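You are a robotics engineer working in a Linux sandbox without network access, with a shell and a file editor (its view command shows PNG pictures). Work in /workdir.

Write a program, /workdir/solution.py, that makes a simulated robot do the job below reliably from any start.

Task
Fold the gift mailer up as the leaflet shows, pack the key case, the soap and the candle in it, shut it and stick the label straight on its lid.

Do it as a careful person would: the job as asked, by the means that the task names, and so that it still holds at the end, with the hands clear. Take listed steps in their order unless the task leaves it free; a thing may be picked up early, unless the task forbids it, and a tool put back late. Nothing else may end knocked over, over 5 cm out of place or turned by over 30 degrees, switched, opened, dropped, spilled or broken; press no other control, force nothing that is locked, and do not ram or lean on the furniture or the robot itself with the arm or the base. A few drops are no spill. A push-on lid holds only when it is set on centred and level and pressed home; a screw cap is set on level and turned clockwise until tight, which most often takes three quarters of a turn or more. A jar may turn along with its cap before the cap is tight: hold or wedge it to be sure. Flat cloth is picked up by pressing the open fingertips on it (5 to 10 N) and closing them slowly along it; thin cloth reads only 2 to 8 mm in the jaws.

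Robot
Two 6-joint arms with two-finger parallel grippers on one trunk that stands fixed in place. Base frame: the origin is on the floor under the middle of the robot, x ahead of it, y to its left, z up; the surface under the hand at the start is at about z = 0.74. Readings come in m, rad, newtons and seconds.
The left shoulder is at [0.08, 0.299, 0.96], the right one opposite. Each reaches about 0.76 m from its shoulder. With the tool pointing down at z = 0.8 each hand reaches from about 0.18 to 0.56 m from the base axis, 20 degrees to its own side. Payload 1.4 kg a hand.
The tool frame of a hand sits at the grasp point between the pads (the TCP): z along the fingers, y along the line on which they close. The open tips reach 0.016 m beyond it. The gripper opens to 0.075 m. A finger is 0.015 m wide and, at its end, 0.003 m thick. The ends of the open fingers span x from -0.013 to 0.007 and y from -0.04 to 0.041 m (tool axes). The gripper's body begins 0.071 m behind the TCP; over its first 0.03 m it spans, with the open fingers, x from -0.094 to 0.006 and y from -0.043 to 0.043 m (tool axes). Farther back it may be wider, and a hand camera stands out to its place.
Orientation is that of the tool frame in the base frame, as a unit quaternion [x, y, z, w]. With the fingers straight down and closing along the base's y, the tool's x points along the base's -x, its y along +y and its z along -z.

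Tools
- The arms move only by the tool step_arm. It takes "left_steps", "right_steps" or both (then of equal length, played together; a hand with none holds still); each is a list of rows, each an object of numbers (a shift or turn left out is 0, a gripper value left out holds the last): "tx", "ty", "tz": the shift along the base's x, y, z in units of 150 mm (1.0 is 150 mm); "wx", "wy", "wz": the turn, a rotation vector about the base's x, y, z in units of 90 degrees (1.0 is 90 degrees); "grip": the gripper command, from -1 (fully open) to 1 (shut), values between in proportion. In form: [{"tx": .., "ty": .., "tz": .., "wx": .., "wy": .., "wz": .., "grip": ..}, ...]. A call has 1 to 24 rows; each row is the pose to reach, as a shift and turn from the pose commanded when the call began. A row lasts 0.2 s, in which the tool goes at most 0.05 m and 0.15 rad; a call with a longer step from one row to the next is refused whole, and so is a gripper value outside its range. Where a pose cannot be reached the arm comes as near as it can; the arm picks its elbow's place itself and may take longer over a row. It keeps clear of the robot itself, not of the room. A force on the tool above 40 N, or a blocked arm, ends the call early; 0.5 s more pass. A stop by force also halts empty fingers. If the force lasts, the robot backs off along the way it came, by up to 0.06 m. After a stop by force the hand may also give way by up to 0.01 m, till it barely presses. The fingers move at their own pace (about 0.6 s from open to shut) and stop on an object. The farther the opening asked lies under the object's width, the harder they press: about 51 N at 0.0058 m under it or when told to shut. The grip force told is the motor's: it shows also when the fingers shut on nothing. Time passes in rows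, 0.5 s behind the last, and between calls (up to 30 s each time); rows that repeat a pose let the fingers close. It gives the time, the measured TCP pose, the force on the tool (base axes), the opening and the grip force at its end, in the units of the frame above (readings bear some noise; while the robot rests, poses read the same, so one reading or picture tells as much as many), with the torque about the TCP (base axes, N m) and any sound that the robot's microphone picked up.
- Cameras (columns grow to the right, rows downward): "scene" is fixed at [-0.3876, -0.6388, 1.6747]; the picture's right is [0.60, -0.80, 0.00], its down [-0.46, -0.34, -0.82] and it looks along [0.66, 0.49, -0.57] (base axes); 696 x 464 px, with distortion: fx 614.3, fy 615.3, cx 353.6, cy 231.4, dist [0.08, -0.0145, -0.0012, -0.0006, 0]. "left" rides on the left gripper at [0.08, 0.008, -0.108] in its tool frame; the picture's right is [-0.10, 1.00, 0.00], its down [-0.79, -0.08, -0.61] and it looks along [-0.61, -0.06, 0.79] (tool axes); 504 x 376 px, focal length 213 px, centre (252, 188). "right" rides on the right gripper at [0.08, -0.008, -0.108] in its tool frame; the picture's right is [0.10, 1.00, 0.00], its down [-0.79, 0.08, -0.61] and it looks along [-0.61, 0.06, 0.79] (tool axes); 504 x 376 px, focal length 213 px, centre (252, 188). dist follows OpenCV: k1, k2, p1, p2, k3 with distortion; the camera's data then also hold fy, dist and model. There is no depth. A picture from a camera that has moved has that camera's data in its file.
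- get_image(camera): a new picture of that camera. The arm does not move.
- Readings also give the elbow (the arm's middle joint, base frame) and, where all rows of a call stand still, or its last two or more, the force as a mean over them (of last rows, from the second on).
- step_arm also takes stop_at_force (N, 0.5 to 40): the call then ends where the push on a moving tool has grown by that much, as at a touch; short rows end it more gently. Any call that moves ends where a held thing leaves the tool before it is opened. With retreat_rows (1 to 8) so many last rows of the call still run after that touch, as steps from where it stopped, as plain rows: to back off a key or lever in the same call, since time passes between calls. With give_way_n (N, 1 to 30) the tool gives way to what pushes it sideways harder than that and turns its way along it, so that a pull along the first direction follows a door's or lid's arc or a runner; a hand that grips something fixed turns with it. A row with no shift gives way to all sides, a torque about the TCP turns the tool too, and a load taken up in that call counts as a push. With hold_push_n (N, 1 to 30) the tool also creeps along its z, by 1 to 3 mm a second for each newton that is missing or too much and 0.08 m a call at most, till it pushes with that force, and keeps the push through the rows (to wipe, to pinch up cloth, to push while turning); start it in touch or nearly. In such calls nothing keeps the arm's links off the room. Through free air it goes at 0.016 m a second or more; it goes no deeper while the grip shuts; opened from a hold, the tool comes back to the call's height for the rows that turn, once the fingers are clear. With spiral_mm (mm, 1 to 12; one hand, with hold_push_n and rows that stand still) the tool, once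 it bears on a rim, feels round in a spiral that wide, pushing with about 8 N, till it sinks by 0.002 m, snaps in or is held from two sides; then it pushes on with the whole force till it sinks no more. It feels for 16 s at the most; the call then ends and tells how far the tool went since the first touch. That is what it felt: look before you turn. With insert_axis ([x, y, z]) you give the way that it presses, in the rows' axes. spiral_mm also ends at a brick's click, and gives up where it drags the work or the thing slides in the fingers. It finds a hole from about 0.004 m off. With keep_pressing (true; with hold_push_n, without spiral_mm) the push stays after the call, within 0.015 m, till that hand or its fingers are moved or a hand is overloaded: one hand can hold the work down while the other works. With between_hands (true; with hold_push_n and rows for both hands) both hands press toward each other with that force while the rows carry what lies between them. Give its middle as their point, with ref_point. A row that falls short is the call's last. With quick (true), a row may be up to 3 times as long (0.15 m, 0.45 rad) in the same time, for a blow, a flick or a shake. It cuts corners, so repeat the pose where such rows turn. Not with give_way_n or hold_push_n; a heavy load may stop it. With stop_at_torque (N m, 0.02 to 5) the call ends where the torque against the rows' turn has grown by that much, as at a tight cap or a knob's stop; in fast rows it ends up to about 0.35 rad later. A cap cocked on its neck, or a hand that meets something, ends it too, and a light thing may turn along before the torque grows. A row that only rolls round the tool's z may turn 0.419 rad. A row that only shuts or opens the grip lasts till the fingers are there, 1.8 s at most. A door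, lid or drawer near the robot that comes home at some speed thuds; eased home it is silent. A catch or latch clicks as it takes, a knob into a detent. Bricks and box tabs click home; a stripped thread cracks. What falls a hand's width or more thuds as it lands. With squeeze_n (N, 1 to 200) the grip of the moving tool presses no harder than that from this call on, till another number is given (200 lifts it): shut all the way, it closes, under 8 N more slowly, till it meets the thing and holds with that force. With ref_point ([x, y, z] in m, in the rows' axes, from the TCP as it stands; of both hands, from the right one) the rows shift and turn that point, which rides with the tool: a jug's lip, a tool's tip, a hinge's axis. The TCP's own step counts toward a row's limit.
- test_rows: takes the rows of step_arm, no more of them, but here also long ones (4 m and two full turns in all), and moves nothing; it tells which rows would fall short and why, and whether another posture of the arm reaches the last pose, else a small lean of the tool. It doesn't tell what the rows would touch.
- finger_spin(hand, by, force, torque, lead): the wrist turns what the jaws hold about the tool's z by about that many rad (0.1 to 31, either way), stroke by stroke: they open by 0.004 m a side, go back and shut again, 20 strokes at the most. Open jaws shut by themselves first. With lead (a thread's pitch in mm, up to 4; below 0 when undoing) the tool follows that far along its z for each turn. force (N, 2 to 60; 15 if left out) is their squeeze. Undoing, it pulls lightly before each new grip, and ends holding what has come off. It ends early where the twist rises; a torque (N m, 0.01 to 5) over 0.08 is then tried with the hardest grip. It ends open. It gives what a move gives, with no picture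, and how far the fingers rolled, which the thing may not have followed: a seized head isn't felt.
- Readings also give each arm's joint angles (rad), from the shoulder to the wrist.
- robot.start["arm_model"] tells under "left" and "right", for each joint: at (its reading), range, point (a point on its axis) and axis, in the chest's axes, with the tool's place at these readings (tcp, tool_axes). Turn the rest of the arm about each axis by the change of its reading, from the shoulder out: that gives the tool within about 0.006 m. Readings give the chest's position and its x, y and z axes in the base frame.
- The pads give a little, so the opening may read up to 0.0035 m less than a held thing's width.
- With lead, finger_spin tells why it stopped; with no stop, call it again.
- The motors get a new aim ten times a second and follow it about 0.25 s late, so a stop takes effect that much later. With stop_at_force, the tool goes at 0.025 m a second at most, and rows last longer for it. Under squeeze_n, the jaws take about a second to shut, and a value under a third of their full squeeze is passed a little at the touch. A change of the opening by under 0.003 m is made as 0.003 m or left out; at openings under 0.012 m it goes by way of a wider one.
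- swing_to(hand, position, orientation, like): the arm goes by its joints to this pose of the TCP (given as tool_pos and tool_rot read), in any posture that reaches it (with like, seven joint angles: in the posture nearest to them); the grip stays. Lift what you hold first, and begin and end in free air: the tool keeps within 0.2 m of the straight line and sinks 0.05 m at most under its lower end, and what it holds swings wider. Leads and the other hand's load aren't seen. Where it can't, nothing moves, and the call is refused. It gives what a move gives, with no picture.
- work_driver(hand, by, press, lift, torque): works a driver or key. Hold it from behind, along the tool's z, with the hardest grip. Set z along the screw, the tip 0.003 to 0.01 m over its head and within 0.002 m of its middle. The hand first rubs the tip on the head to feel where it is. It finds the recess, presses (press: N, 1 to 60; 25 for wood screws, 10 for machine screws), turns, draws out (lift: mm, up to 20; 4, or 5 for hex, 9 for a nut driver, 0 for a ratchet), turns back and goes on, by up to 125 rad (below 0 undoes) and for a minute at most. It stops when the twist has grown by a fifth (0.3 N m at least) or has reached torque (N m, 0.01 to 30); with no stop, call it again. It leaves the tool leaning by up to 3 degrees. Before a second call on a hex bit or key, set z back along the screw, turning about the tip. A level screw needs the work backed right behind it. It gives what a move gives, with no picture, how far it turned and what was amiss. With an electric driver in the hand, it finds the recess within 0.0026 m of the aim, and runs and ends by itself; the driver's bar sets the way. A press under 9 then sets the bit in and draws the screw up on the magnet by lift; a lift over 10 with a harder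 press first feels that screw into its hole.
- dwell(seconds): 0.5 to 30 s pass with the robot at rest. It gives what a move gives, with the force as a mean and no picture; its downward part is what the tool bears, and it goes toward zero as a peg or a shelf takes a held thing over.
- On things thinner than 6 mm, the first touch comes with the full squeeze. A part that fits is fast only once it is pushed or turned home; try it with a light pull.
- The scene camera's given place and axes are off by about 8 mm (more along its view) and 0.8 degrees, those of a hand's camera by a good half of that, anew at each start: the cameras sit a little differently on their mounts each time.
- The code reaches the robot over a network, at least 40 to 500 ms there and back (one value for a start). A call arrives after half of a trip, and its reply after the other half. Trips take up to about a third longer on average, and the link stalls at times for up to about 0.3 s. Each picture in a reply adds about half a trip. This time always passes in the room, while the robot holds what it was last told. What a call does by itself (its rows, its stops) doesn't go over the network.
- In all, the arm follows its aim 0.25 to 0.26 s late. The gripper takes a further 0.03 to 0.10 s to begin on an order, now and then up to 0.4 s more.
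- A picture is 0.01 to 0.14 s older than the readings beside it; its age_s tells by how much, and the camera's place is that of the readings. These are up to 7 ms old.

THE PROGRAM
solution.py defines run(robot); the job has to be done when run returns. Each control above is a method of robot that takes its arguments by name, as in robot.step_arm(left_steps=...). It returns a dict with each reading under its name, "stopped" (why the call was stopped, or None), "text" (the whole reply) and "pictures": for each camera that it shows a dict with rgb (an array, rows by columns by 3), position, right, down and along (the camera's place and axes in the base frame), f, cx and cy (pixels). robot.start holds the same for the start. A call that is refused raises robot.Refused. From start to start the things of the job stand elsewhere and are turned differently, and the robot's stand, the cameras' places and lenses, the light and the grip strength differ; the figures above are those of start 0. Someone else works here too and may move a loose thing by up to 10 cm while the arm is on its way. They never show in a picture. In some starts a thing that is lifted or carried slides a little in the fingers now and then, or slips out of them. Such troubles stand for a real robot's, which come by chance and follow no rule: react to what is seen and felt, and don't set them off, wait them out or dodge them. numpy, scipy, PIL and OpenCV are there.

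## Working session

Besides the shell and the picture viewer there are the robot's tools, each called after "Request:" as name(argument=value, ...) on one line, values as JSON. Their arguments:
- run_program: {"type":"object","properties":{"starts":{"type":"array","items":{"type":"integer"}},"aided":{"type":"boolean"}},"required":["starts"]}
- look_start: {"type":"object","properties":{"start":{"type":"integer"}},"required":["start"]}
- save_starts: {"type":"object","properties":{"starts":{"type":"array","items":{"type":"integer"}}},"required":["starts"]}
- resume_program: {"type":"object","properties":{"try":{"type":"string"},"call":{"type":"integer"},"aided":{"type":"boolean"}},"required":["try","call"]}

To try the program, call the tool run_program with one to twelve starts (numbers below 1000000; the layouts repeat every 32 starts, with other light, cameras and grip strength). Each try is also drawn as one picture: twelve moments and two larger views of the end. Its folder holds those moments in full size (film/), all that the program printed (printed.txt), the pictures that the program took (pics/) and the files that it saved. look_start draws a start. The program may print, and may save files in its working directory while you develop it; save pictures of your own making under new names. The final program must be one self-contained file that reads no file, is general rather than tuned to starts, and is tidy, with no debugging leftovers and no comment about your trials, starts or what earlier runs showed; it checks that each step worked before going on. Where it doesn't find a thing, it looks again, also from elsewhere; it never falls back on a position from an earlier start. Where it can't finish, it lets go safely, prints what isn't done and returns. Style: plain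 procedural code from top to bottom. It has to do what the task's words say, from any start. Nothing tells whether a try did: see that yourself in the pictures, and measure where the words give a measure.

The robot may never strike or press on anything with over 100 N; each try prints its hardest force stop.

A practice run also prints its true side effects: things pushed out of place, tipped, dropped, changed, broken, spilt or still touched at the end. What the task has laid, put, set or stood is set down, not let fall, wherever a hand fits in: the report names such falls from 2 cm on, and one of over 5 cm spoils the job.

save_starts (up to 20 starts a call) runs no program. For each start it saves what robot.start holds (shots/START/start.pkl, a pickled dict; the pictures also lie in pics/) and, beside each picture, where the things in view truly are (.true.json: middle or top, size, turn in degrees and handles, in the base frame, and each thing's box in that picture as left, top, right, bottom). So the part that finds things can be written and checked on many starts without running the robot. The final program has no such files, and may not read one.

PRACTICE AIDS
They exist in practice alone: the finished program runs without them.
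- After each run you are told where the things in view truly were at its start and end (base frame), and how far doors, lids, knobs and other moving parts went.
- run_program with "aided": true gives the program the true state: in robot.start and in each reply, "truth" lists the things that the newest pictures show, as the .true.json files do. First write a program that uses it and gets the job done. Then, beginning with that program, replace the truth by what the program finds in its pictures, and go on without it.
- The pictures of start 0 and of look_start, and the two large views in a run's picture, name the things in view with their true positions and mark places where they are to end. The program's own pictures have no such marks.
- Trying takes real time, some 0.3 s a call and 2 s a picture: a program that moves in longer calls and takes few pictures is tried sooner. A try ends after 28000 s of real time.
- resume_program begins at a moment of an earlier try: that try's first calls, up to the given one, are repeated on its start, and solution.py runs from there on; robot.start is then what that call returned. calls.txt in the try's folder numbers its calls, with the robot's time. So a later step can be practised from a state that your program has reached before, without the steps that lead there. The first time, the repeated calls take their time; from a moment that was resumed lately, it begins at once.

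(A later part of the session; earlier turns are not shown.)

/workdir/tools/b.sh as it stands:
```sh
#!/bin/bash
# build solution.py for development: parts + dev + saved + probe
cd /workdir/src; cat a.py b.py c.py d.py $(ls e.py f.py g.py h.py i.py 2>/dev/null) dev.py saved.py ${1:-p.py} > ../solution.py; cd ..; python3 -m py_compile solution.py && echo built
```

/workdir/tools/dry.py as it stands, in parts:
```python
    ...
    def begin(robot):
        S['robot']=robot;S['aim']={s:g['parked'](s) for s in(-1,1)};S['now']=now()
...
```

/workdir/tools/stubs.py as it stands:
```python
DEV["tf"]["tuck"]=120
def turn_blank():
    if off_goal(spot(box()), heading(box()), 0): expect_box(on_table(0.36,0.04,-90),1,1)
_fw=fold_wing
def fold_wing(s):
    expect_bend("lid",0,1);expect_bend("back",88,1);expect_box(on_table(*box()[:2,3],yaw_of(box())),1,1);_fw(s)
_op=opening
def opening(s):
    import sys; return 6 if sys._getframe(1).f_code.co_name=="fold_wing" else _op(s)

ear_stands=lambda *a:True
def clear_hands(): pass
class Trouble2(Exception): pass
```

```bash
cd /workdir && cat src/g.py src/h.py
```

```text
# ---------------------------------------------------------------- the gifts

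GIFT_HEIGHT = 17
GIFT_SIDE = 0.39
# Each gift's half length and half width (mm), the colour of its sides, and the patches on its top.
# A colour is the logarithm of red over green, of green over blue and half that of green, less those of the table.
GIFTS = {"soap": (37.5, 23, (-0.08, 0, -0.1), [(37.5, 23, (-0.09, -0.1, 0.17)), (18, 23, (-0.33, 0.22, -0.07))]),
         "key case": (42.5, 24, (0.75, -0.3, -0.6), [(42.5, 24, (0.65, -0.22, -0.42))]),
         "candle": (27, 27, (0.18, 0.6, -0.3), [(27, 27, (0.1, 0.35, -0.1)), (24, 24, (-0.07, -0.09, 0.2))])}


def colour_map(pic, xs, ys, z):
    """A map of the colours at height z against the table round them, in which the mailer and the robot are left out."""
    r, g, b = np.log(cv2.GaussianBlur(pic["rgb"].astype(np.float32), (0, 0), 0.6) + 4).transpose(2, 0, 1)
    colours = np.dstack([r - g, g - b, g / 2])
    wood = np.median(colours[(r - b > 0.25) & (r - g > 0.05) & (r - g < 0.4)], 0)
    f = np.dstack([top_view(pic, c, xs, ys, z) for c in (colours - wood).transpose(2, 0, 1)]).astype(np.float32)
    plain = (abs(f[..., :2]) < 0.07).all(2).astype(np.float32)
    light = cv2.blur(np.nan_to_num(f[..., 2]) * plain, (41, 41)) / (cv2.blur(plain, (41, 41)) + 0.02)
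    f[..., 2] = np.clip(f[..., 2] - light, -0.6, 0.25)
    keep = (f[..., 0] + f[..., 1] > -0.35) & (top_view(pic, pic["teal"], xs, ys, z) < 0.22)
    return np.where(keep[..., None], np.clip(f, -0.6, 0.8), 0)


def gift_template(name, yaw, side):
    """The looks and the shape of a gift in a map of 2 mm cells, where its foot shows shifted by side (mm)."""
    length, width, side_colour, patches = GIFTS[name]
    xy = np.dstack(np.mgrid[-70:71:2, -70:71:2])

    def cover(a, b, shift=0):
        u, v = np.abs((xy - shift) @ rot(EZ, yaw)[:2, :2]).transpose(2, 0, 1)
        return np.clip(0.5 + (a - np.hypot(u, v) if length == width else np.minimum(a - u, b - v)) / 2.5, 0, 1)
    shape = np.max([cover(length, width, t * side) for t in (0, 0.33, 0.67, 1)], 0)
    image = shape[..., None] * side_colour
    for a, b, colour in patches:
        image += cover(a, b)[..., None] * (colour - image)
    return image.astype(np.float32), shape.astype(np.float32)


def see_gift(pic, name, centre, span, floor=0):
    """The pose of a gift that lies within span of centre, floor mm above the table, or None."""
    z, eye, yaws = TABLE + (floor + GIFT_HEIGHT) / 1000, camera(pic)[:3, 3], np.arange(0, 180, 12)
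    for span in (span, 0.012):
        steps = 0.002 * np.arange(-35 - int(span / 0.002), 36 + int(span / 0.002))
        f, scores = colour_map(pic, centre[0] + steps, centre[1] + steps, z), []
        for yaw in yaws[:1] if name == "candle" else yaws:
            image, shape = gift_template(name, yaw, (eye[:2] - centre) * GIFT_HEIGHT / (eye[2] - z))
            counts = shape if floor else cv2.dilate(shape, np.ones((7, 7)))
            gain = 2 * cv2.matchTemplate(f, image, cv2.TM_CCORR) - cv2.matchTemplate((f * f).sum(2), counts, cv2.TM_CCORR)
            scores.append(gain / (image * image).sum())
        k, i, j = np.unravel_index(np.argmax(scores), np.shape(scores))
        centre, yaw, yaws = centre + steps[[i + 35, j + 35]], yaws[k], yaws[k] + np.arange(-10, 11, 2)
    pic["score"] = np.max(scores)  #D
    return raised(on_table(*centre, yaw), floor) if np.max(scores) > 0.45 else None


def find_gifts(*names):
    """Look for gifts on the left half of the table, from more and more places."""
    missing = set(names)
    for view in (None, (0.42, 0.33, 5), (0.53, 0.33, 25), (0.31, 0.33, 0), (0.39, 0.5, 10), (0.5, 0.47, 25), (0.35, 0.12, 0), (0.5, 0.12, 20)):
        if not missing:
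            return
        if view:
            travel(LEFT, pointing((*view[:2], 0.97), 0, view[2], 0), jaws=75)
        pic = picture(LEFT)
        for name in sorted(missing):
            G = see_gift(pic, name, np.array([0.46, 0.33]), 0.3)
            if G is not None and (abs((inv(box()) @ G)[:2, 3]) > (0.09, 0.055)).any():
                state["gifts"][name] = G
                missing.remove(name)
    if missing:
        raise Trouble(f"the {min(missing)} is not to be seen")


def gift_grip(name):
    """The best grip across a gift that the left arm can reach, in the room and in the gift's frame, and its lean."""
    G, options = state["gifts"][name], []
    others = [T[:3, 3] for other, T in state["gifts"].items() if other != name and T is not None]
    for turn in range(0, 360, 15 if name == "candle" else 180):
        for lean, skew, shift in ((15, 0, 0), (25, 0, 0), (35, 0, 0), (42, 0, 0), (0, 0, 0), (-15, 0, 0), (0, 20, 0), (0, -20, 0),
                                  *[(far, skew, 5 + abs(skew) / 2.5) for far in (42, 48) for skew in (0, 12, -12, 25, -25)]):
            at = (0 if name == "candle" else shift, 0, 6)
            T = G @ about((0, 0, 0), EZ, turn) @ hand(RIGHT, at, skew, lean)
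            if min(slack(LEFT, T), slack(LEFT, raised(T, 70))) > 0.12:
                fingers = apply(T, [(0, -0.04, 0.016), (0, 0.04, 0.016)])
                room = min([0.07] + [np.linalg.norm(p - finger) for p in others for finger in fingers])
                cost = max(lean, 45 - lean * 2) + abs(skew) + 5 * abs(inverse(LEFT, T)[5]) - 1000 * room
                options.append((cost, T, hand(RIGHT, at, 0, lean), lean))
    if not options:
        raise Trouble(f"the {name} is out of reach")
    return min(options, key=lambda option: option[0])[1:]


def holds_gift(name):
    return -6 < opening(LEFT) - 2 * GIFTS[name][1] < 6


def pick_gift(name, height):
    """Lift a gift so many mm off the table.  Gives the hand's pose in the gift's frame."""
    for _ in range(6):
        if state["gifts"].get(name) is None:
            find_gifts(name)
        above = raised(gift_grip(name)[0], 70)
        travel(LEFT, raised(above, 30) if slack(LEFT, raised(above, 30)) > 0.1 else above, above, jaws=75)
        state["gifts"][name] = see_gift(picture(LEFT), name, state["gifts"][name][:2, 3], 0.12)
        if state["gifts"][name] is None:
            continue
        T, grip, _ = gift_grip(name)
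        far, wide = distance(raised(T, 70), above)
        if far > 0.025 or wide > 0.6:
            continue
        go(LEFT, raised(T, 40), raised(T, 4), step=20)
        settle(LEFT, T)
        set_jaws(LEFT, 0, squeeze_n=30)
        print(name[:3], "%.0f" % opening(LEFT), end=" ")  #D
        if holds_gift(name):
            go(LEFT, raised(T, 20), raised(T, height), step=15)
            if holds_gift(name):
                return grip
        set_jaws(LEFT, 75)
        go(LEFT, raised(T, 70))
    raise Trouble(f"the {name} could not be picked up")


def set_gift_down(name, T):
    """Lower the gift until it bears on something, and let go.  False if it was lost on the way."""
    held = holds_gift(name)
    if held:
        go(LEFT, raised(T, 5), step=12)
        settle(LEFT, raised(T, 4))
        feel_down(LEFT, 12)
        held = holds_gift(name)
        set_jaws(LEFT, opening(LEFT) + 5, squeeze_n=200)
        go(LEFT, raised(T, 22), raised(T, 26), (raised(T, 50), 30), raised(T, 100), step=12)
    return held


def park_gift(name):
    """Set a gift down in a free place farther to the left, where it lies along the arm."""
    grip, start = pick_gift(name, 32), spot(state["gifts"][name])
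    others = [spot(G) for other, G in state["gifts"].items() if other != name and G is not None]
    places = [on_table(x, y, np.angle(0.06 - x + 1j * (0.3 - y), True)) for x in (0.35, 0.4, 0.45, 0.5) for y in (0.455, 0.51, 0.565)]
    G = max((G for G in places if min(slack(LEFT, G @ grip), slack(LEFT, raised(G @ grip, 100))) > 0.1),
            key=lambda G: min([0.115] + [abs(spot(G) - other) for other in others]) - 0.02 * abs(spot(G) - start))
    go(LEFT, raised(G @ grip, 32), step=20)
    state["gifts"][name] = G if set_gift_down(name, G @ grip) else None


def park_gifts(*names):
    """Move these gifts if they lie in the mailer's way, or so that the grip on them would not fit into it."""
    for _ in range(12):
        find_gifts(*[name for name in names if state["gifts"].get(name) is None])
        awkward = [name for name in names if state["gifts"][name][1, 3] < GIFT_SIDE + 0.04 or not 15 <= gift_grip(name)[2] <= 42]
        if not awkward:
            return
        park_gift(max(awkward, key=lambda name: state["gifts"][name][1, 3]))
    raise Trouble("the gifts could not be moved out of the way")


def pack(name, floor):
    """Lay a gift in the middle of the mailer, on what lies there already up to the height floor (mm)."""
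    for _ in range(4):
        park_gifts(name)
        grip = pick_gift(name, 70)

        def at(x, y, z):
            return box() @ offset(x, y, z) @ about((0, 0, 0), EZ, 180) @ pose([-tip(grip)[0], 0, 0]) @ grip
        find_box("scene", RIGHT)
        travel(LEFT, at(-190, 170, 190), at(-150, 0, 190))
        go(LEFT, at(-70, -10, 140), at(0, -5, 110))
        settle(LEFT, at(0, 0, 90))
        laid = set_gift_down(name, at(0, 0, floor))
        go(LEFT, (at(-20, -10, 130), 60))
        fell_in = not laid and see_gift(picture(LEFT), name, box()[:2, 3], 0.05, floor) is not None
        print("packed", laid, end=" "); gt(name)  #D
        go(LEFT, at(-70, -10, 150), at(-150, 0, 190), at(-190, 170, 190))
        state["gifts"][name] = None
        if laid or fell_in:
            return
    raise Trouble(f"the {name} is not in the mailer")


def pack_gifts():
    """The mailer is turned along the left arm for this, so that its open lid is clear of the wrist."""
    slide(LEFT, on_table(0.42, 0, -42))
    let_go(LEFT)
    travel(LEFT, parked(LEFT))
    for level, name in enumerate(GIFTS):
        pack(name, 3 + level * GIFT_HEIGHT)
    mark("packed")  #D


# ---------------------------------------------------------------- the label

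FEEDER_HEIGHT = 75
LABEL_PLACE = offset(19.5, 0, 71.5)
PINCHED = 24
# How white the label's parts are, as half width, near end, far end (mm) and share: paper, address, bar code, heading.
LABEL_PRINT = ((30, -45, 27.5, 1), (25, -2, 20, 0.8), (22, -38, -20, 0.6), (26, 32, 41, 0.4))


def see_label(pic, L, span, turn, least=0.65, hidden=0):
    """The pose of the label in the plane of L, within span (mm) and turn (degrees) of it, or None.  Its near end may be hidden."""
    paper, C = cv2.GaussianBlur(pic["rgb"][..., ::2].min(2).astype(np.float32), (0, 0), 0.7), camera(pic)
    for cell, span, turns in ((2.5, span, np.arange(-turn, turn + 1, 5)), (0.7, 4, np.arange(-4, 4.1, 0.8))):
        n, m, cut = int(55 / cell), int(span / cell), int(hidden / cell)
        x, y = cell * np.mgrid[-n:n + 1, -n:n + 1]
        looks, scores = np.zeros(x.shape, np.float32), []
        for half, near, far, white in LABEL_PRINT:
            looks += np.clip(0.5 + np.min([half - abs(x), y - near, far - y], 0) / (cell + 1), 0, 1) * (white - looks)
        x, y = cell / 1000 * np.mgrid[-n - m:n + m + 1, -n - m:n + m + 1]
        for deg in turns:
            seen = sample(paper, project(pic, C, apply(L @ about((0, 0, 0), EZ, deg), np.dstack([x, y, 0 * x]))), np.median(paper))
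            seen += 0.5 * np.sin(1e3 * x)
            scores.append(cv2.matchTemplate(seen[:, cut:], looks[:, cut:], cv2.TM_CCOEFF_NORMED))
        k, i, j = np.unravel_index(np.argmax(scores), np.shape(scores))
        L = L @ about((0, 0, 0), EZ, turns[k]) @ offset(cell * (i - m), cell * (j - m), 0)
    pic["score"] = np.max(scores)  #D
    return L if np.max(scores) > least else None


def find_label():
    """Look for the label on its feeder, from more and more places."""
    for view in ((0.41, -0.33, 6, 0), None, (0.3, -0.33, -12, 0), (0.52, -0.33, 10, 0), (0.45, -0.3, 5, 75), (0.45, -0.36, 5, -75)):
        if view:
            travel(RIGHT, pointing((*view[:2], 0.98), 0, *view[2:]), jaws=75)
        L = see_label(picture(RIGHT if view else "scene"), raised(on_table(0.42, -0.33, -90), FEEDER_HEIGHT), 240, 50, 0.8)
        if L is not None:
            state["label"] = L
            print("label", view, "%.2f %.2f" % (*L[:2, 3],))  #D
            return
    raise Trouble("the label is not to be seen")


def label_jaws(L, y, z, gap, slope, side, lean):
    """The right hand with its pads sloping down toward the label, and its lower fingertip y mm from the label's near end."""
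    return L @ hand(RIGHT, (0, y - 45, z), 90 - 90 * side, lean, side * (90 - slope), (1, side * gap / 2, 16)), gap


def label_way(slope, side, lean):
    """The hand's way to a view of the label, under its free end, up into a pinch and off the feeder."""
    (sn, cs), gap = sincos(slope), min(75, 22 / sincos(slope)[1])
    way = [label_jaws(state["label"], *step, slope, side, lean) for step in (
        (25, 50, 75), (-8, 25, gap), (-6, -11 * sn - 2, gap), (11 * cs, -11 * sn - 2, gap), (15, 3, gap), (17, 5, 0), (25, 45, 0), (35, 95, 0))]
    return [(way[0][0] @ offset(-40, 0, 0), 75)] + way[1:]


def take_label():
    """Pinch the end of the label that stands out from its feeder, and peel it off.  Gives how the hand is turned to it."""
    options = [(slope, side, lean) for slope in (55, 45, 65, 72, 77) for side in (1, -1) for lean in (0, 15, -15, -30)]
    for _ in range(5):
        stance = max(options, key=lambda o: min(0.12, *[slack(RIGHT, T) for T, _ in label_way(*o)]) - abs(o[2]) / 500)
        view = label_way(*stance)[0][0]
        travel(RIGHT, raised(view, 40), view, jaws=75)
        L = see_label(picture(RIGHT), state["label"], 30, 10)
        print(stance, L is not None and np.round(1000 * untwist(inv(state["label"]) @ L)[:2]), end=" ")  #D
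        if L is None:
            find_label()
            continue
        state["label"] = L
        _, above, before, under, up, pinch, *off = label_way(*stance)
        go(RIGHT, above, before, step=12)
        settle(RIGHT, before[0])
        go(RIGHT, under, up, step=3)
        go(RIGHT, pinch, step=1.6)
        set_jaws(RIGHT, 0)
        lt("pinch", L)  #D
        go(RIGHT, *off, step=6)
        if see_label(picture("scene"), L, 8, 5, 0.8) is None:
            return stance[1:]
    raise Trouble("the label could not be taken off its feeder")


def over_label():
    return box() @ hand(LEFT, (-35, 60, 150), 0, 22)


def turn_box():
    """Push the shut mailer out and round, so that it faces the right arm."""
    for _ in range(4):
        B, turn, far = box(), -58 - yaw_of(box()), 1000 * (0.44 - box()[0, 3])
        if abs(turn) < 12 and far < 20:
            return
        far = max(far, 25)
        x = np.clip(190 * turn / far, -65, 65)

        def push(x, y, z):
            return B @ hand(RIGHT, (x, y, z), 0, 10, 14)
        travel(RIGHT, push(x, -75, 130), jaws=0)
        go(RIGHT, push(x, -70, 30), step=20)
        go(RIGHT, push(x - 0.15 * far, 1.2 * far - 58, 30), step=8)
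        go(RIGHT, push(x, 1.2 * far - 80, 30), push(x, 1.2 * far - 85, 130))
        expect_box(B @ offset(-0.25 * far, 0.9 * far, 0) @ about((0, 0, 0), EZ, x * far / 190), 20, 15)
        travel(RIGHT, away(RIGHT))
        find_box("scene", LEFT, RIGHT)
        tell("turned %.3f %.3f %.0f" % (*box()[:2, 3], yaw_of(box())))  #D
    raise Trouble("the mailer could not be turned toward the label")


def hanging(T, side, lean):
    """The plane of a label that droops from the pads of a hand at T."""
    return T @ inv(label_jaws(np.eye(4), PINCHED, 0, 0, 0, side, lean)[0]) @ about((0, PINCHED - 45, 0), -EX, 7)


def lay_label(side, lean):
    """Lay the label on the lid, far end first, and hold it down with a finger while the other hand lets go."""
    place, error = box() @ LABEL_PLACE, np.eye(4)

    def at(chord, z=0, back=0, gap=0):
        sn, cs = sincos(chord)
        return label_jaws(place @ inv(error), 90 - (90 - PINCHED) * cs - back, (90 - PINCHED) * sn + z, gap, 30, side, lean)
    travel(LEFT, over_label(), jaws=75)
    find_box("scene", LEFT)
    place = box() @ LABEL_PLACE
    travel(RIGHT, at(37, 70, 30)[0])
    go(RIGHT, at(37, 12))
    settle(RIGHT, at(37, 12)[0])
    pic = picture(LEFT)
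    fit_box(pic)
    place, L = box() @ LABEL_PLACE, hanging(where(RIGHT), side, lean)
    seen = see_label(pic, L, 15, 10, 0.55, 38)
    print("hover %.2f" % pic["score"], seen is not None and np.round(untwist(inv(L) @ seen) * np.repeat([1000, 57.3], 3))[[0, 1, 5]], end=" ")  #D
    if seen is None:
        return False
    error = inv(L) @ seen
    go(RIGHT, at(37, 6))
    settle(RIGHT, at(37, 6)[0])
    go(RIGHT, *[at(chord) for chord in (37, 30, 22, 14, 6, 3)], step=3)
    settle(RIGHT, at(3)[0])
    go(LEFT, (dab(0, 30, 30), 0))
    for y in (30, 12):
        go(LEFT, dab(0, y, 8), dab(0, y, 3), step=10)
        feel_down(LEFT, 12)
    go(RIGHT, at(3, 0, 0, 12), at(3, 0, 45, 12), step=2)
    go(RIGHT, shifted(aimed(RIGHT), 70, 0, 30))
    travel(RIGHT, away(RIGHT))
    return True


def dab(x, y, z):
    return box() @ LABEL_PLACE @ hand(LEFT, (x, y, z), 0, 30)


def press_label():
    """Dab the label down all over, from its middle outward, as deep as the finger presses now."""
    depth = 1000 * apply(inv(box() @ LABEL_PLACE), tip(aimed(LEFT)))[2]
    places = [(x, y) for y in (0, -13, -26, -39, 13, 26, 39) for x in (0, -22, 22)]
    go(LEFT, raised(aimed(LEFT), 12), *[dab(x, y, depth + z) for x, y in places for z in (12, 0, 0, 12)], step=14)
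    go(LEFT, dab(0, 30, 30), (over_label(), 75))


def stick_label():
    turn_box()
    for _ in range(3):
        if lay_label(*take_label()):
            break
    else:
        raise Trouble("the label is not in the fingers")
    press_label()
    find_box("scene", LEFT)
    L = see_label(picture(LEFT), box() @ LABEL_PLACE, 25, 15)
    if L is None:
        raise Trouble("the label is not to be seen on the lid")
    miss, askew = distance(box() @ LABEL_PLACE, L)
    print("seen %.0f %.0f" % (1000 * miss, np.degrees(askew)), end=" "); lt("end", box() @ LABEL_PLACE)  #D
    if miss > 0.01 or askew > 0.1:
        raise Trouble("the label does not sit straight in its place")
```

```bash
cd /workdir && cat >> tools/stubs.py <<'EOF'
def _run(robot):
    begin(robot)
    for f in (make_room, fold_box, pack_gifts, shut_box, stick_label): f()
EOF
sed -i 's/^def clear_hands(): pass//' tools/stubs.py; tools/b.sh && time python3 tools/dry.py 0 1 7 8 12 14 16 22 25 2>&1 | tail -40
```

```text
built
989 card feeder 5.12  [25, 7, 22] 3 | if not find_blank("scene", -s, s):
989 card leaflet 1.80  [25, 22] 2 | if not find_blank("scene", -s, s):
992 card feeder 5.12  [25, 7, 22] 3 | look(s)
992 card leaflet 1.80  [25, 22] 2 | look(s)
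1014 -1 slack 0.02  [0] 1 | go(LEFT, between(box(), flat, 0.6) @ inv(box()) @ aimed(LEFT), B @ fla
1019 1 slack 0.02 wrist x=0.207 [0, 25] 2 | travel(RIGHT, *[backed(B @ WALL_GRIP @ offset(0, 15, 0), mm) for mm in
1062 -1 slack 0.05 J4:0.05  [0, 25] 2 | travel(LEFT, backed(B @ wing_grip, 100), backed(B @ wing_grip, 70))
1161 1 feeder 11.52  [25, 16] 2 | travel(s, push(5, 85, 45 if e < 0 else 25), jaws=0)
1162 1 feeder 8.33  [25, 16] 2 | go(s, push(-20, 72, 5), push(-32 - 8 * e, 52), *[push(deg) for deg in 
1223 1 feeder 15.71  [8, 7] 2 | move({s: [jaws(200, 45, 50, 22, 0, 5), jaws(184, 72, 50, 30, 0)], -s: 
1332 1 feeder 12.20  [8] 1 | go(s, wing_jaws(s, L, 160, 78, 58, 138), wing_jaws(s, L, 126, 78, 58, 
1333 1 feeder 11.69  [8, 7] 2 | go(s, *map(push, (0, 20, 40, 60, 80, 105, 130)), step=8)
1349 1 slack 0.05 J6:0.05  [7, 25, 8] 3 | go(s, wing_jaws(s, L, 48, 20, 45), wing_jaws(s, L, 90, 5, 60), wing_ja
1686 1 slack 0.05 wrist x=0.211 [25] 1 | go(RIGHT, pinch, step=1.6)
1687 1 slack 0.05 wrist x=0.211 [25] 1 | set_jaws(RIGHT, 0)
1755 hands 19.00 f-/tip+ [0, 1, 7, 8, 12, 14] 9 | go(RIGHT, at(3, 0, 0, 12), at(3, 0, 45, 12), step=2)
1757 hands 24.00 rail/f- [1, 12, 16, 22] 4 | travel(RIGHT, away(RIGHT))
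dry done
real	2m8.764s
user	3m49.388s
sys	0m0.178s
```

View /workdir/start0/pics/000_scene.png

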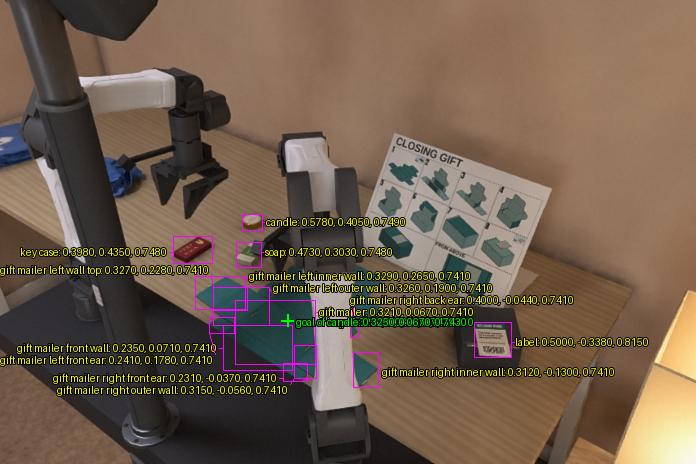

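Request:
run_program(starts=[0,1,2,3,4,7,8,12,14,16,22,25], aided=true)

```text
start 0: the program ran to its end; ended at 725 s after 441 calls; force stops 0; side effects: none; picture: runs/062_start0/film.png
truly, at the start (base frame, m): gift mailer middle [0.321, 0.067, 0.741], turned -92.0 degrees; key case middle [0.398, 0.435, 0.748], turned -178.0 degrees; gift mailer inside top [0.325, 0.067, 0.743], turned -92.0 degrees; soap middle [0.473, 0.303, 0.748], turned -167.0 degrees; candle middle [0.578, 0.405, 0.749], turned -177.0 degrees; label middle [0.5, -0.338, 0.815], turned -56.0 degrees; gift mailer right front ear middle [0.231, -0.037, 0.741], turned to -0.0 degrees (shut 90.0, open 0.0); gift mailer right outer wall middle [0.315, -0.056, 0.741], turned to -0.0 degrees (shut 90.0, open 0.0); gift mailer right wall top middle [0.314, -0.094, 0.741], turned to -0.0 degrees (shut 90.0, open 0.0); gift mailer right inner wall middle [0.312, -0.13, 0.741], turned to -0.0 degrees (shut 90.0, open 0.0); gift mailer front wall middle [0.235, 0.071, 0.741], turned to -0.0 degrees (shut 90.0, open 0.0); gift mailer left inner wall middle [0.329, 0.265, 0.741], turned to -0.0 degrees (shut 90.0, open 0.0); gift mailer right back ear middle [0.4, -0.044, 0.741], turned to 0.0 degrees (shut 90.0, open 0.0); gift mailer left wall top middle [0.327, 0.228, 0.741], turned to -0.0 degrees (shut 90.0, open 0.0); gift mailer left outer wall middle [0.326, 0.19, 0.741], turned to -0.0 degrees (shut 90.0, open 0.0); gift mailer left front ear middle [0.241, 0.178, 0.741], turned to -0.0 degrees (shut 90.0, open 0.0)
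truly, at the end (base frame, m): label middle [0.447, 0.035, 0.81], turned -60.0 degrees; gift mailer left wall top middle [0.396, 0.125, 0.811], turned to 79.9 degrees (shut 90.0, open 0.0); label feeder middle [0.532, -0.316, 0.777], turned -56.0 degrees; cream table lamp middle [0.46, -0.75, 0.777], turned -90.0 degrees; gift mailer left outer wall middle [0.395, 0.128, 0.776], turned to 89.7 degrees (shut 90.0, open 0.0); gift mailer left inner wall middle [0.398, 0.122, 0.778], turned to 99.4 degrees (shut 90.0, open 0.0)
truly, parts that move: gift mailer right front ear turns from 90 (shut) to 0 (open) degrees: -0 at the start, -0 to 172 on the way, 89.5 at the end; gift mailer right outer wall turns from 90 (shut) to 0 (open) degrees: -0 at the start, -1.4 to 90.6 on the way, 89.6 at the end; gift mailer right wall top turns from 90 (shut) to 0 (open) degrees: -0 at the start, -0 to 97.4 on the way, 87 at the end; gift mailer right inner wall turns from 90 (shut) to 0 (open) degrees: -0 at the start, -0 to 110 on the way, 92.4 at the end; gift mailer front wall turns from 90 (shut) to 0 (open) degrees: -0 at the start, -9.7 to 89.6 on the way, 89.3 at the end; gift mailer left inner wall turns from 90 (shut) to 0 (open) degrees: -0 at the start, -2.4 to 111 on the way, 99.4 at the end; gift mailer right back ear turns from 90 (shut) to 0 (open) degrees: 0 at the start, -17.3 to 169.1 on the way, 89.7 at the end; gift mailer left wall top turns from 90 (shut) to 0 (open) degrees: -0 at the start, -2.2 to 87.3 on the way, 79.9 at the end
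7 leaflet 0.660 survey [0 0 -0|0 -0 -0] 
label (0.41, -0.33, 6, 0) 0.50 -0.34
can 52 soa 45 is 0.31 0.07 -92 flap 2.1 NOFIT 71 NOFIT 72 lifted [2 -0 -12|1 5 -0] 
wall 2.7 NOFIT 77 NOFIT 78 handed [3 -2 4|1 0 -0] 
NOFIT 82 book [3 -3 1|-2 1 -0] 
wing 2.1 <-7 146 29> creased [2 -1 0|-1 0 0] fr=-3 lbe=-31 li=-3
laid [3 -0 2|0 1 -0] fr=85 ba=77 li=-3 rbe=-17
MARK laid 109
<172> <172> 18@100 19@100 ears [3 1 1|-0 0 -0] fr=85 lfe=97 ba=93 rbe=-17
<92 44 11> <90 87 67> STOP 138 stopped in row 8 (left hand):  <90 70 107> <90 76 104> <81 85> <90 76 104> <81 85> <90 77 104> <81 85> HEARD click rolled [5 3 2|3 -0 -1] fr=86 lfe=90 li=98/93 ba=89/93 rbe=-17
MARK rolled 171
slid [3 2 1|1 0 -0] fr=86 lbe=90 lfe=90 li=98/93 lo=90 lt=81/87 ba=89/92
<172> <169> 24@96 21@98 ears [3 2 2|2 0 -0] fr=86 lbe=90 lfe=90 li=98/93 lo=90 lt=81/87 ba=89 rfe=97
<91 45 11> <90 97 56> STOP 204 stopped in row 7 (right hand): <90 70 107> <90 69 109> <84 89?> <90 72 108> <85 89?> <90 76 104> <85 89?> HEARD click rolled [5 2 4|4 0 -0] fr=89/85 lbe=90 lfe=90 li=98/93 lo=90 lt=81/87 ba=89 rfe=90
MARK rolled2 238
NOFIT 241 slid [3 -3 3|3 -0 -0] fr=89/85 lfe=90 li=98/93 lo=90 lt=81/87 ri=91 ba=89 rfe=90
soa 45 packed True {tip 22 -10 -125 z11 tilt 0 box -1 -0 0} key 0 key 48 packed True {tip 20 -10 -107 z28 tilt 0 box -4 0 0} can 52 packed True {tip 19 -11 -91 z46 tilt 0 box -5 1 3} MARK packed 324
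slid [5 0 3|3 0 -0] fr=89/86 lbe=90 li=99/93 lo=90 lt=81/87 ba=89 ro=90 rt=88
<172 -0 89?> 5.5 pinched [3 0 1|1 -0 -1] fr=89/86 lt=80/86 ri=92 ba=90 rw=172 ro=90 rt=88
<172 0 90?> 5.8999999999999995 MARK wings 353
<90 4 115> <41 115 103 103> <56 113 103 103> <65 108 103 103> <57 108> <92 88> shut [4 0 0|0 0 -0] fr=89 li=99/93 lo=90 lt=80/86 ri=92 li=92 lw=103 rw=103 ro=90 rt=87
MARK shut 389
turned 0.430 0.058 -59 [?] fr=89 li=99/93 lo=90 lt=80/86 ri=92 ba=91 li=92 rw=103 ro=90 tu=88 rfe=90 rt=87
(55, -1, 0) [-7.  8.] pinch (array([ 6., -6., 12.]), 0, 0, [0.815, 0.84]) [  1. -25.   7.] [1. 0. 1.]
NOFIT 413 hover 0.82 [6. 2. 1.] seen 1 1 end (array([ 2., -3., -1.]), -1, 2, [0.808, 0.812]) [ 148. -170.  127.] [1. 0. 0.]
The mailer is folded, packed, shut and labelled.

start 1: the program ran to its end; ended at 890 s after 499 calls; force stops 0; side effects: none; picture: runs/062_start1/film.png
truly, at the start (base frame, m): gift mailer middle [0.476, 0.043, 0.741], turned 119.0 degrees; key case middle [0.288, 0.488, 0.748], turned -33.0 degrees; gift mailer inside top [0.472, 0.041, 0.743], turned 119.0 degrees; soap middle [0.304, 0.351, 0.748], turned -180.0 degrees; candle middle [0.408, 0.374, 0.749], turned -90.0 degrees; label middle [0.293, -0.325, 0.815], turned -112.0 degrees; label feeder middle [0.328, -0.34, 0.777], turned -112.0 degrees; gift mailer right inner wall middle [0.381, 0.217, 0.741], turned to -0.0 degrees (shut 90.0, open 0.0); gift mailer right wall top middle [0.399, 0.184, 0.741], turned to -0.0 degrees (shut 90.0, open 0.0); gift mailer right outer wall middle [0.417, 0.151, 0.741], turned to -0.0 degrees (shut 90.0, open 0.0); gift mailer right back ear middle [0.35, 0.097, 0.741], turned to 0.0 degrees (shut 90.0, open 0.0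); gift mailer left lid wing middle [0.375, -0.128, 0.741], turned to 0.0 degrees (shut 90.0, open 0.0); gift mailer right lid wing middle [0.278, 0.052, 0.741], turned to 0.0 degrees (shut 90.0, open 0.0); gift mailer right front ear middle [0.499, 0.178, 0.741], turned to -0.0 degrees (shut 90.0, open 0.0); gift mailer tuck flap middle [0.255, -0.077, 0.741], turned to -0.0 degrees (shut 90.0, open 0.0); gift mailer left back ear middle [0.453, -0.092, 0.741], turned to 0.0 degrees (shut 90.0, open 0.0)
truly, at the end (base frame, m): label middle [0.439, 0.043, 0.81], turned -61.0 degrees; label feeder middle [0.328, -0.34, 0.777], turned -112.0 degrees; cream table lamp middle [0.41, -0.75, 0.777], turned -90.0 degrees; gift mailer left wall top middle [0.386, 0.135, 0.81], turned to 91.2 degrees (shut 90.0, open 0.0); gift mailer left outer wall middle [0.384, 0.138, 0.776], turned to 89.6 degrees (shut 90.0, open 0.0)
truly, parts that move: gift mailer right inner wall turns from 90 (shut) to 0 (open) degrees: -0 at the start, -0 to 109.8 on the way, 87.5 at the end; gift mailer right wall top turns from 90 (shut) to 0 (open) degrees: -0 at the start, -0 to 97.8 on the way, 91.9 at the end; gift mailer right outer wall turns from 90 (shut) to 0 (open) degrees: -0 at the start, -1.3 to 90.6 on the way, 89.6 at the end; gift mailer right back ear turns from 90 (shut) to 0 (open) degrees: 0 at the start, -38.4 to 172 on the way, 89.7 at the end; gift mailer left lid wing turns from 90 (shut) to 0 (open) degrees: 0 at the start, -4.2 to 172 on the way, 102.4 at the end; gift mailer right lid wing turns from 90 (shut) to 0 (open) degrees: 0 at the start, -0.1 to 172 on the way, 103.1 at the end; gift mailer right front ear turns from 90 (shut) to 0 (open) degrees: -0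 at the start, -0 to 172 on the way, 89.7 at the end; gift mailer tuck flap turns from 90 (shut) to 0 (open) degrees: -0 at the start, -0 to 114.6 on the way, 88.1 at the end
 0.680 survey [-0 0 -0|0 0 0] 
label None 0.30 -0.32
can 52 soa 45 is 0.48 0.04 118 L 0 160,-50 35: z0 lag11 is 0.42 0.09 148 miss 21 -6
L 0 -132,-85 55: z-0 lag60 is 0.29 0.13 -176 miss 33 -18
L 0 -132,-85 15: z-0 lag57 is 0.27 0.14 -175 miss 33 -14
L 0 -210,-47 -20: z2 lag13 is 0.34 0.13 169 miss 20 -4
L 90 60,-120 25: z2 lag15 is 0.34 0.08 -166 miss 7 -0
R 90 129,157 40: z3 lag27 is 0.37 0.04 -132 miss 5 -6
L 0 -210,47 40: z0 lag27 is 0.34 0.01 -99 miss 18 -7
flap 2.0 lifted [-6 4 -3|-0 -0 -0] 
wall 2.5 NOFIT 181 handed [-4 4 -0|-0 0 -0] 
NOFIT 185 book [-3 3 -2|-2 0 -0] 
wing 2.2 <-3 96? 26> creased [-4 -0 -0|0 0 -2] ba=85 li=-5 lbe=-39 rbe=-38
laid [-1 0 0|0 -0 -0] fr=87 ba=80 li=-5 rbe=-19/-37
MARK laid 213
<172> <172> 17@98 20@100 ears [-3 1 -0|-0 -0 0] fr=86 ba=93 li=-1/-6 rbe=-19/-31 lfe=97
<91 45 11> <90 93 61> STOP 241 stopped in row 8 (left hand):  <90 70 107> HEARD click <90 80 100> <83 88> rolled [-0 1 1|1 -0 -0] fr=86 ba=89/94 li=-2/-6 rbe=-20/-28 lfe=90
MARK rolled 258
slid [-1 0 0|1 -0 0] fr=86 ba=89/93 li=-2/-6 lbe=89 lo=90 lt=94/86 li=86/93 lfe=90
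<172> <171> 16@100 12@102 ears [-2 1 0|1 -0 0] fr=86 ba=89/92 li=-2/-5 rbe=97 rfe=98 lo=90 lt=94/86 li=86/93 lfe=90
<91 49 11> <90 98 56> STOP 295 stopped in row 8 (right hand): <90 70 107> HEARD click <90 80 100> <86 89?> rolled [-0 1 2|2 0 0] ri=85/93 fr=89/86 ba=89 li=-2 rfe=90 lo=90 lt=93/86 li=86/93 lfe=89
MARK rolled2 312
slid [0 2 2|2 -0 -0] ri=85/93 rt=94/87 fr=89/86 ba=89 li=-2 rfe=90 lo=90 lt=93/86 li=86/93 lfe=89
soa 45 packed True {tip 23 -2 -124 z11 tilt 0 box -1 1 -0} key 47 packed True {tip 18 4 -108 z28 tilt 0 box -8 1 1} can 52 packed True {tip 20 -2 -89 z46 tilt 0 box -3 1 87} MARK packed 385
slid [-0 1 2|2 -0 0] ro=90 rt=94/87 fr=89/86 ba=89 li=-4 lbe=90 lo=90 lt=93/85 li=86/93
<172 -4 89?> 6.4 pinched [-0 1 1|1 -1 0] ri=86/93 ro=90 rt=93/87 fr=89/86 ba=90 li=-3 rw=172 lt=92/84
<172 -3 90?> 5.6 MARK wings 414
<90 1 115> <42 115 103 104> <60 111 103 103> <66 108 103 103> <59 108> <92 88> shut [-2 0 0|-1 0 0] lw=102 ri=87/93 ro=90 rt=92/87 fr=89 li=92 rw=103 tu=88 lo=90 lt=91/84 li=88/93
MARK shut 450
turned 0.434 0.058 -61 [?] lw=102 ri=87/93 ro=90 rt=92/87 fr=89 ba=91 li=92 rw=103 tu=88 lo=90 lt=91/84 li=88/92
(72, 1, 0) [ 6. -1.] pinch (array([-5., 10., 14.]), 0, 0, [0.815, 0.844]) [ -1. -19.   8.] [2. 0. 4.]
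hover 0.78 [-1.  2.  0.] seen 1 1 end (array([ 1.,  3., -1.]), 0, 3, [0.808, 0.812]) [ 152. -165.  128.] [-0.  1.  0.]
The mailer is folded, packed, shut and labelled.

start 2: the program ran to its end; ended at 337 s after 208 calls; force stops 0; side effects: gift box front is still touched; picture: runs/062_start2/film.png
truly, at the start (base frame, m): gift mailer middle [0.467, -0.006, 0.741], turned -172.0 degrees; key case middle [0.645, 0.223, 0.748], turned 25.0 degrees; gift mailer inside top [0.468, -0.01, 0.743], turned -172.0 degrees; soap middle [0.367, 0.237, 0.748], turned -67.0 degrees; candle middle [0.548, 0.293, 0.749], turned 170.0 degrees; label middle [0.562, -0.402, 0.815], turned -117.0 degrees; gift mailer right front ear middle [0.349, 0.063, 0.741], turned to -0.0 degrees (shut 90.0, open 0.0); gift mailer front wall middle [0.455, 0.079, 0.741], turned to 0.0 degrees (shut 90.0, open 0.0); gift mailer right wall top middle [0.308, -0.028, 0.741], turned to -0.0 degrees (shut 90.0, open 0.0); gift mailer right inner wall middle [0.272, -0.033, 0.741], turned to -0.0 degrees (shut 90.0, open 0.0); gift mailer right outer wall middle [0.346, -0.023, 0.741], turned to -0.0 degrees (shut 90.0, open 0.0); gift mailer right lid wing middle [0.39, -0.188, 0.741], turned to 0.0 degrees (shut 90.0, open 0.0); label feeder middle [0.595, -0.42, 0.777], turned -117.0 degrees; gift mailer tuck flap middle [0.503, -0.254, 0.741], turned to -0.0 degrees (shut 90.0, open 0.0); gift mailer left front ear middle [0.562, 0.093, 0.741], turned to -0.0 degrees (shut 90.0, open 0.0); gift mailer right back ear middle [0.373, -0.104, 0.741], turned to 0.0 degrees (shut 90.0, open 0.0)
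truly, at the end (base frame, m): gift mailer middle [0.455, 0.02, 0.756], turned -48.0 degrees; gift mailer inside top [0.459, 0.022, 0.757], turned -48.0 degrees; soap middle [0.344, 0.453, 0.748], turned 28.0 degrees; candle middle [0.489, 0.453, 0.749], turned -175.0 degrees; label middle [0.562, -0.402, 0.815], turned -117.0 degrees; gift mailer right front ear middle [0.467, -0.115, 0.778], turned to 0.1 degrees (shut 90.0, open 0.0); gift mailer front wall middle [0.394, -0.036, 0.779], turned to -0.3 degrees (shut 90.0, open 0.0); gift mailer right outer wall middle [0.538, -0.072, 0.756], turned to 0.1 degrees (shut 90.0, open 0.0); gift mailer right wall top middle [0.563, -0.1, 0.756], turned to 0.7 degrees (shut 90.0, open 0.0); gift mailer left front ear middle [0.323, 0.045, 0.78], turned to 0.9 degrees (shut 90.0, open 0.0); gift mailer back wall middle [0.499, 0.058, 0.776], turned to 91.8 degrees (shut 90.0, open 0.0); gift mailer right inner wall middle [0.588, -0.127, 0.757], turned to 0.9 degrees (shut 90.0, open 0.0); gift mailer right back ear middle [0.577, -0.012, 0.772], turned to -31.3 degrees (shut 90.0, open 0.0); gift mailer right lid wing middle [0.584, -0.003, 0.856], turned to 1.2 degrees (shut 90.0, open 0.0); gift mailer lid middle [0.516, 0.074, 0.857], turned to -4.7 degrees (shut 90.0, open 0.0); gift mailer left outer wall middle [0.373, 0.111, 0.757], turned to -0.4 degrees (shut 90.0, open 0.0)
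truly, parts that move: gift mailer right front ear turns from 90 (shut) to 0 (open) degrees: -0 at the start, -0 to 0.1 on the way, 0.1 at the end; gift mailer front wall turns from 90 (shut) to 0 (open) degrees: 0 at the start, -8.7 to 14.8 on the way, -0.3 at the end; gift mailer right wall top turns from 90 (shut) to 0 (open) degrees: -0 at the start, -0 to 4.9 on the way, 0.7 at the end; gift mailer right inner wall turns from 90 (shut) to 0 (open) degrees: -0 at the start, -0 to 4.3 on the way, 0.9 at the end; gift mailer right outer wall turns from 90 (shut) to 0 (open) degrees: -0 at the start, -1.4 to 11.6 on the way, 0.1 at the end; gift mailer right lid wing turns from 90 (shut) to 0 (open) degrees: 0 at the start, 0 to 1.3 on the way, 1.2 at the end; gift mailer tuck flap turns from 90 (shut) to 0 (open) degrees: -0 at the start, -0 to 0.6 on the way, 0.6 at the end; gift mailer left front ear turns from 90 (shut) to 0 (open) degrees: -0 at the start, -0 to 1.3 on the way, 0.9 at the end
7 leaflet 0.780 survey [?] 
label (0.41, -0.33, 6, 0) 0.58 -0.40
can 52 soa 46 key 47 is 0.47 -0.00 -172 L 0 -132,-85 65: z1 lag15 is 0.40 -0.07 -114 miss 12 -7
L 0 -210,47 25: z1 lag16 is 0.37 -0.06 -90 miss 7 -2
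flap 2.0 lifted [2 -5 -7|-0 -0 -0] li=-3
wall 2.6 NOFIT 122 handed [1 -5 -6|-0 0 -0] 
book [-0 -5 -6|-0 0 -1] 
wing 2.0 <-2 97? 26> Stopped because the left hand cannot reach [0.5 0.2 1.1].  Not done: folding the mailer, packing the gifts, shutting the lid, sticking the label on.
[('fold_box', 1297), ('crease_back_wall', 1091), ('go', 638), ('move', 631)] 137
The right hand could not be drawn back: the right hand cannot reach [ 0.4 -0.1  0.8].

start 3: the program ran to its end; ended at 747 s after 435 calls; force stops 0; side effects: none; picture: runs/062_start3/film.png
truly, at the start (base frame, m): gift mailer middle [0.372, -0.022, 0.741], turned -97.0 degrees; key case middle [0.589, 0.3, 0.748], turned -3.0 degrees; gift mailer inside top [0.376, -0.023, 0.743], turned -97.0 degrees; soap middle [0.569, 0.208, 0.748], turned 38.0 degrees; candle middle [0.601, 0.417, 0.749], turned 88.0 degrees; label middle [0.491, -0.403, 0.815], turned -60.0 degrees; gift mailer right front ear middle [0.275, -0.118, 0.741], turned to -0.0 degrees (shut 90.0, open 0.0); gift mailer right outer wall middle [0.357, -0.144, 0.741], turned to -0.0 degrees (shut 90.0, open 0.0); gift mailer right wall top middle [0.352, -0.182, 0.741], turned to -0.0 degrees (shut 90.0, open 0.0); gift mailer right inner wall middle [0.347, -0.218, 0.741], turned to -0.0 degrees (shut 90.0, open 0.0); gift mailer front wall middle [0.287, -0.011, 0.741], turned to -0.0 degrees (shut 90.0, open 0.0); gift mailer right back ear middle [0.442, -0.14, 0.741], turned to 0.0 degrees (shut 90.0, open 0.0); gift mailer back wall middle [0.458, -0.033, 0.741], turned to -0.0 degrees (shut 90.0, open 0.0); gift mailer left front ear middle [0.302, 0.095, 0.741], turned to -0.0 degrees (shut 90.0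, open 0.0); gift mailer right lid wing middle [0.528, -0.145, 0.741], turned to 0.0 degrees (shut 90.0, open 0.0); gift mailer left outer wall middle [0.388, 0.1, 0.741], turned to -0.0 degrees (shut 90.0, open 0.0)
truly, at the end (base frame, m): label middle [0.441, 0.046, 0.81], turned -57.0 degrees; label feeder middle [0.524, -0.385, 0.777], turned -60.0 degrees; gift mailer left wall top middle [0.382, 0.134, 0.81], turned to 91.9 degrees (shut 90.0, open 0.0); gift mailer left outer wall middle [0.38, 0.137, 0.776], turned to 89.6 degrees (shut 90.0, open 0.0); gift mailer left lid wing middle [0.392, 0.124, 0.784], turned to 102.4 degrees (shut 90.0, open 0.0)
truly, parts that move: gift mailer right front ear turns from 90 (shut) to 0 (open) degrees: -0 at the start, -0 to 171.9 on the way, 89.5 at the end; gift mailer right outer wall turns from 90 (shut) to 0 (open) degrees: -0 at the start, -1.5 to 90.6 on the way, 89.6 at the end; gift mailer right wall top turns from 90 (shut) to 0 (open) degrees: -0 at the start, -0 to 97.3 on the way, 92.4 at the end; gift mailer right inner wall turns from 90 (shut) to 0 (open) degrees: -0 at the start, -0 to 108.9 on the way, 87 at the end; gift mailer front wall turns from 90 (shut) to 0 (open) degrees: -0 at the start, -9.7 to 89.5 on the way, 89.3 at the end; gift mailer right back ear turns from 90 (shut) to 0 (open) degrees: 0 at the start, -37.4 to 172 on the way, 89.5 at the end; gift mailer back wall turns from 90 (shut) to 0 (open) degrees: -0 at the start, -0 to 97.3 on the way, 91.1 at the end; gift mailer left front ear turns from 90 (shut) to 0 (open) degrees: -0 at the start, -0 to 172 on the way, 89.5 at the end
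7 leaflet 0.772 survey [0 -0 -0|-0 -0 0] 
label (0.41, -0.33, 6, 0) 0.49 -0.41
can 52 key 48 soa 46 is 0.37 -0.02 -97 flap 2.1 lifted [-1 1 -0|-0 -0 -0] 
wall 2.6 NOFIT 99 handed [-2 1 1|-0 0 -0] 
book [-1 2 0|-0 0 -0] 
wing 2.1 <-5 97? 29> creased [-3 0 0|-1 2 -0] ba=85 li=-3 lbe=-38
laid [-3 -1 0|0 0 0] fr=87 ba=79 li=-3 rbe=-18/-30
MARK laid 130
<172> <172> 18@96 21@98 ears [-3 1 -0|-0 0 0] lfe=97 fr=86 ba=93 rbe=-18/-30
<91 47 11> <90 93 62> <90 70 105> <90 70 106> <84 85> <90 75 105> <83 85> <90 79 101> <83 85> HEARD click rolled [-2 1 -0|0 0 0] lfe=90 lt=94/87 fr=87 ba=89/94 rbe=-18/-30
MARK rolled 186
slid [-2 -0 1|1 0 0] lfe=90 li=86/93 lt=94/87 fr=87 ba=89/93 lbe=90 lo=90
<172> <172> 18@98 17@102 ears [-2 1 1|1 0 0] lfe=90 li=86/93 lt=94/87 rfe=97 fr=86 ba=89/92 lbe=90 lo=90 rbe=97
<91 46 11> <90 97 57> <90 70 105> <90 70 106> <86 89?> HEARD click <90 80 100> <85 89?> rolled [-3 2 3|3 0 -0] lfe=89 li=86/93 lt=94/87 rfe=90 ri=85/93 rt=94/87 fr=89/85 ba=89 lo=90
MARK rolled2 245
slid [-1 3 2|2 0 -0] lfe=89 li=86/93 lt=94/87 rfe=90 ri=85/93 rt=94/87 fr=89/86 ba=89 lo=90
soa 46 packed True {tip 19 -3 -124 z11 tilt 0 box -3 1 0} key 47 packed True {tip 14 0 -106 z28 tilt 0 box -7 -4 0} can 52 packed True {tip 21 -3 -88 z46 tilt 0 box -2 1 80} MARK packed 321
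slid [-3 1 2|2 0 -0] li=86/93 lt=93/87 ri=86/93 rt=93/87 fr=89 ba=89 lbe=90 lo=90
<172 -1 89?> 6.0 pinched [-2 2 0|1 -0 0] lt=92/87 ri=86/93 ro=90 rt=93/87 fr=89 ba=90 rw=172
<172 -1 90?> 5.7 MARK wings 349
<90 4 115> <43 115 103 104> <59 111 103 103> <66 106 103 103> <60 108> <92 88> shut [-2 1 0|-0 0 -0] li=87/93 lt=92/87 ri=87/93 ro=90 rt=92/87 fr=89 ba=91 li=92 lw=102 lo=90 rw=103 tu=88
MARK shut 385
NOFIT 393 turned 0.429 0.062 -56 [-2 2 -0|-0 -0 -0] li=87/93 lt=92/87 rfe=90 ri=87/93 ro=90 rt=92/87 fr=89 ba=91 li=92 lw=102 lo=90 tu=88
(55, -1, 0) [1. 3.] pinch (array([-3.,  7., 12.]), 0, 0, [0.815, 0.84]) [  0. -23.   8.] [2. 1. 1.]
hover 0.82 [1. 5. 0.] seen 1 2 end (array([-0.,  2., -1.]), 0, 2, [0.808, 0.812]) [ 142. -173.  128.] [1. 1. 1.]
The mailer is folded, packed, shut and labelled.

start 4: the program ran to its end; ended at 813 s after 429 calls; force stops 0; side effects: none; picture: runs/062_start4/film.png
truly, at the start (base frame, m): gift mailer middle [0.378, 0.089, 0.741], turned -72.0 degrees; key case middle [0.446, 0.409, 0.748], turned 5.0 degrees; gift mailer inside top [0.382, 0.091, 0.743], turned -72.0 degrees; soap middle [0.615, 0.397, 0.748], turned 32.0 degrees; candle middle [0.33, 0.457, 0.749], turned 157.0 degrees; label middle [0.498, -0.233, 0.815], turned -118.0 degrees; gift mailer left inner wall middle [0.316, 0.277, 0.741], turned to -0.0 degrees (shut 90.0, open 0.0); gift mailer left wall top middle [0.328, 0.242, 0.741], turned to -0.0 degrees (shut 90.0, open 0.0); gift mailer left outer wall middle [0.34, 0.206, 0.741], turned to -0.0 degrees (shut 90.0, open 0.0); gift mailer left back ear middle [0.425, 0.218, 0.741], turned to 0.0 degrees (shut 90.0, open 0.0); gift mailer left front ear middle [0.264,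 0.166, 0.741], turned to -0.0 degrees (shut 90.0, open 0.0); label feeder middle [0.531, -0.251, 0.777], turned -118.0 degrees; gift mailer left lid wing middle [0.507, 0.239, 0.741], turned to 0.0 degrees (shut 90.0, open 0.0); gift mailer back wall middle [0.46, 0.116, 0.741], turned to -0.0 degrees (shut 90.0, open 0.0); gift mailer front wall middle [0.296, 0.063, 0.741], turned to 0.0 degrees (shut 90.0, open 0.0); gift mailer lid middle [0.54, 0.142, 0.741], turned to -0.0 degrees (shut 90.0, open 0.0)
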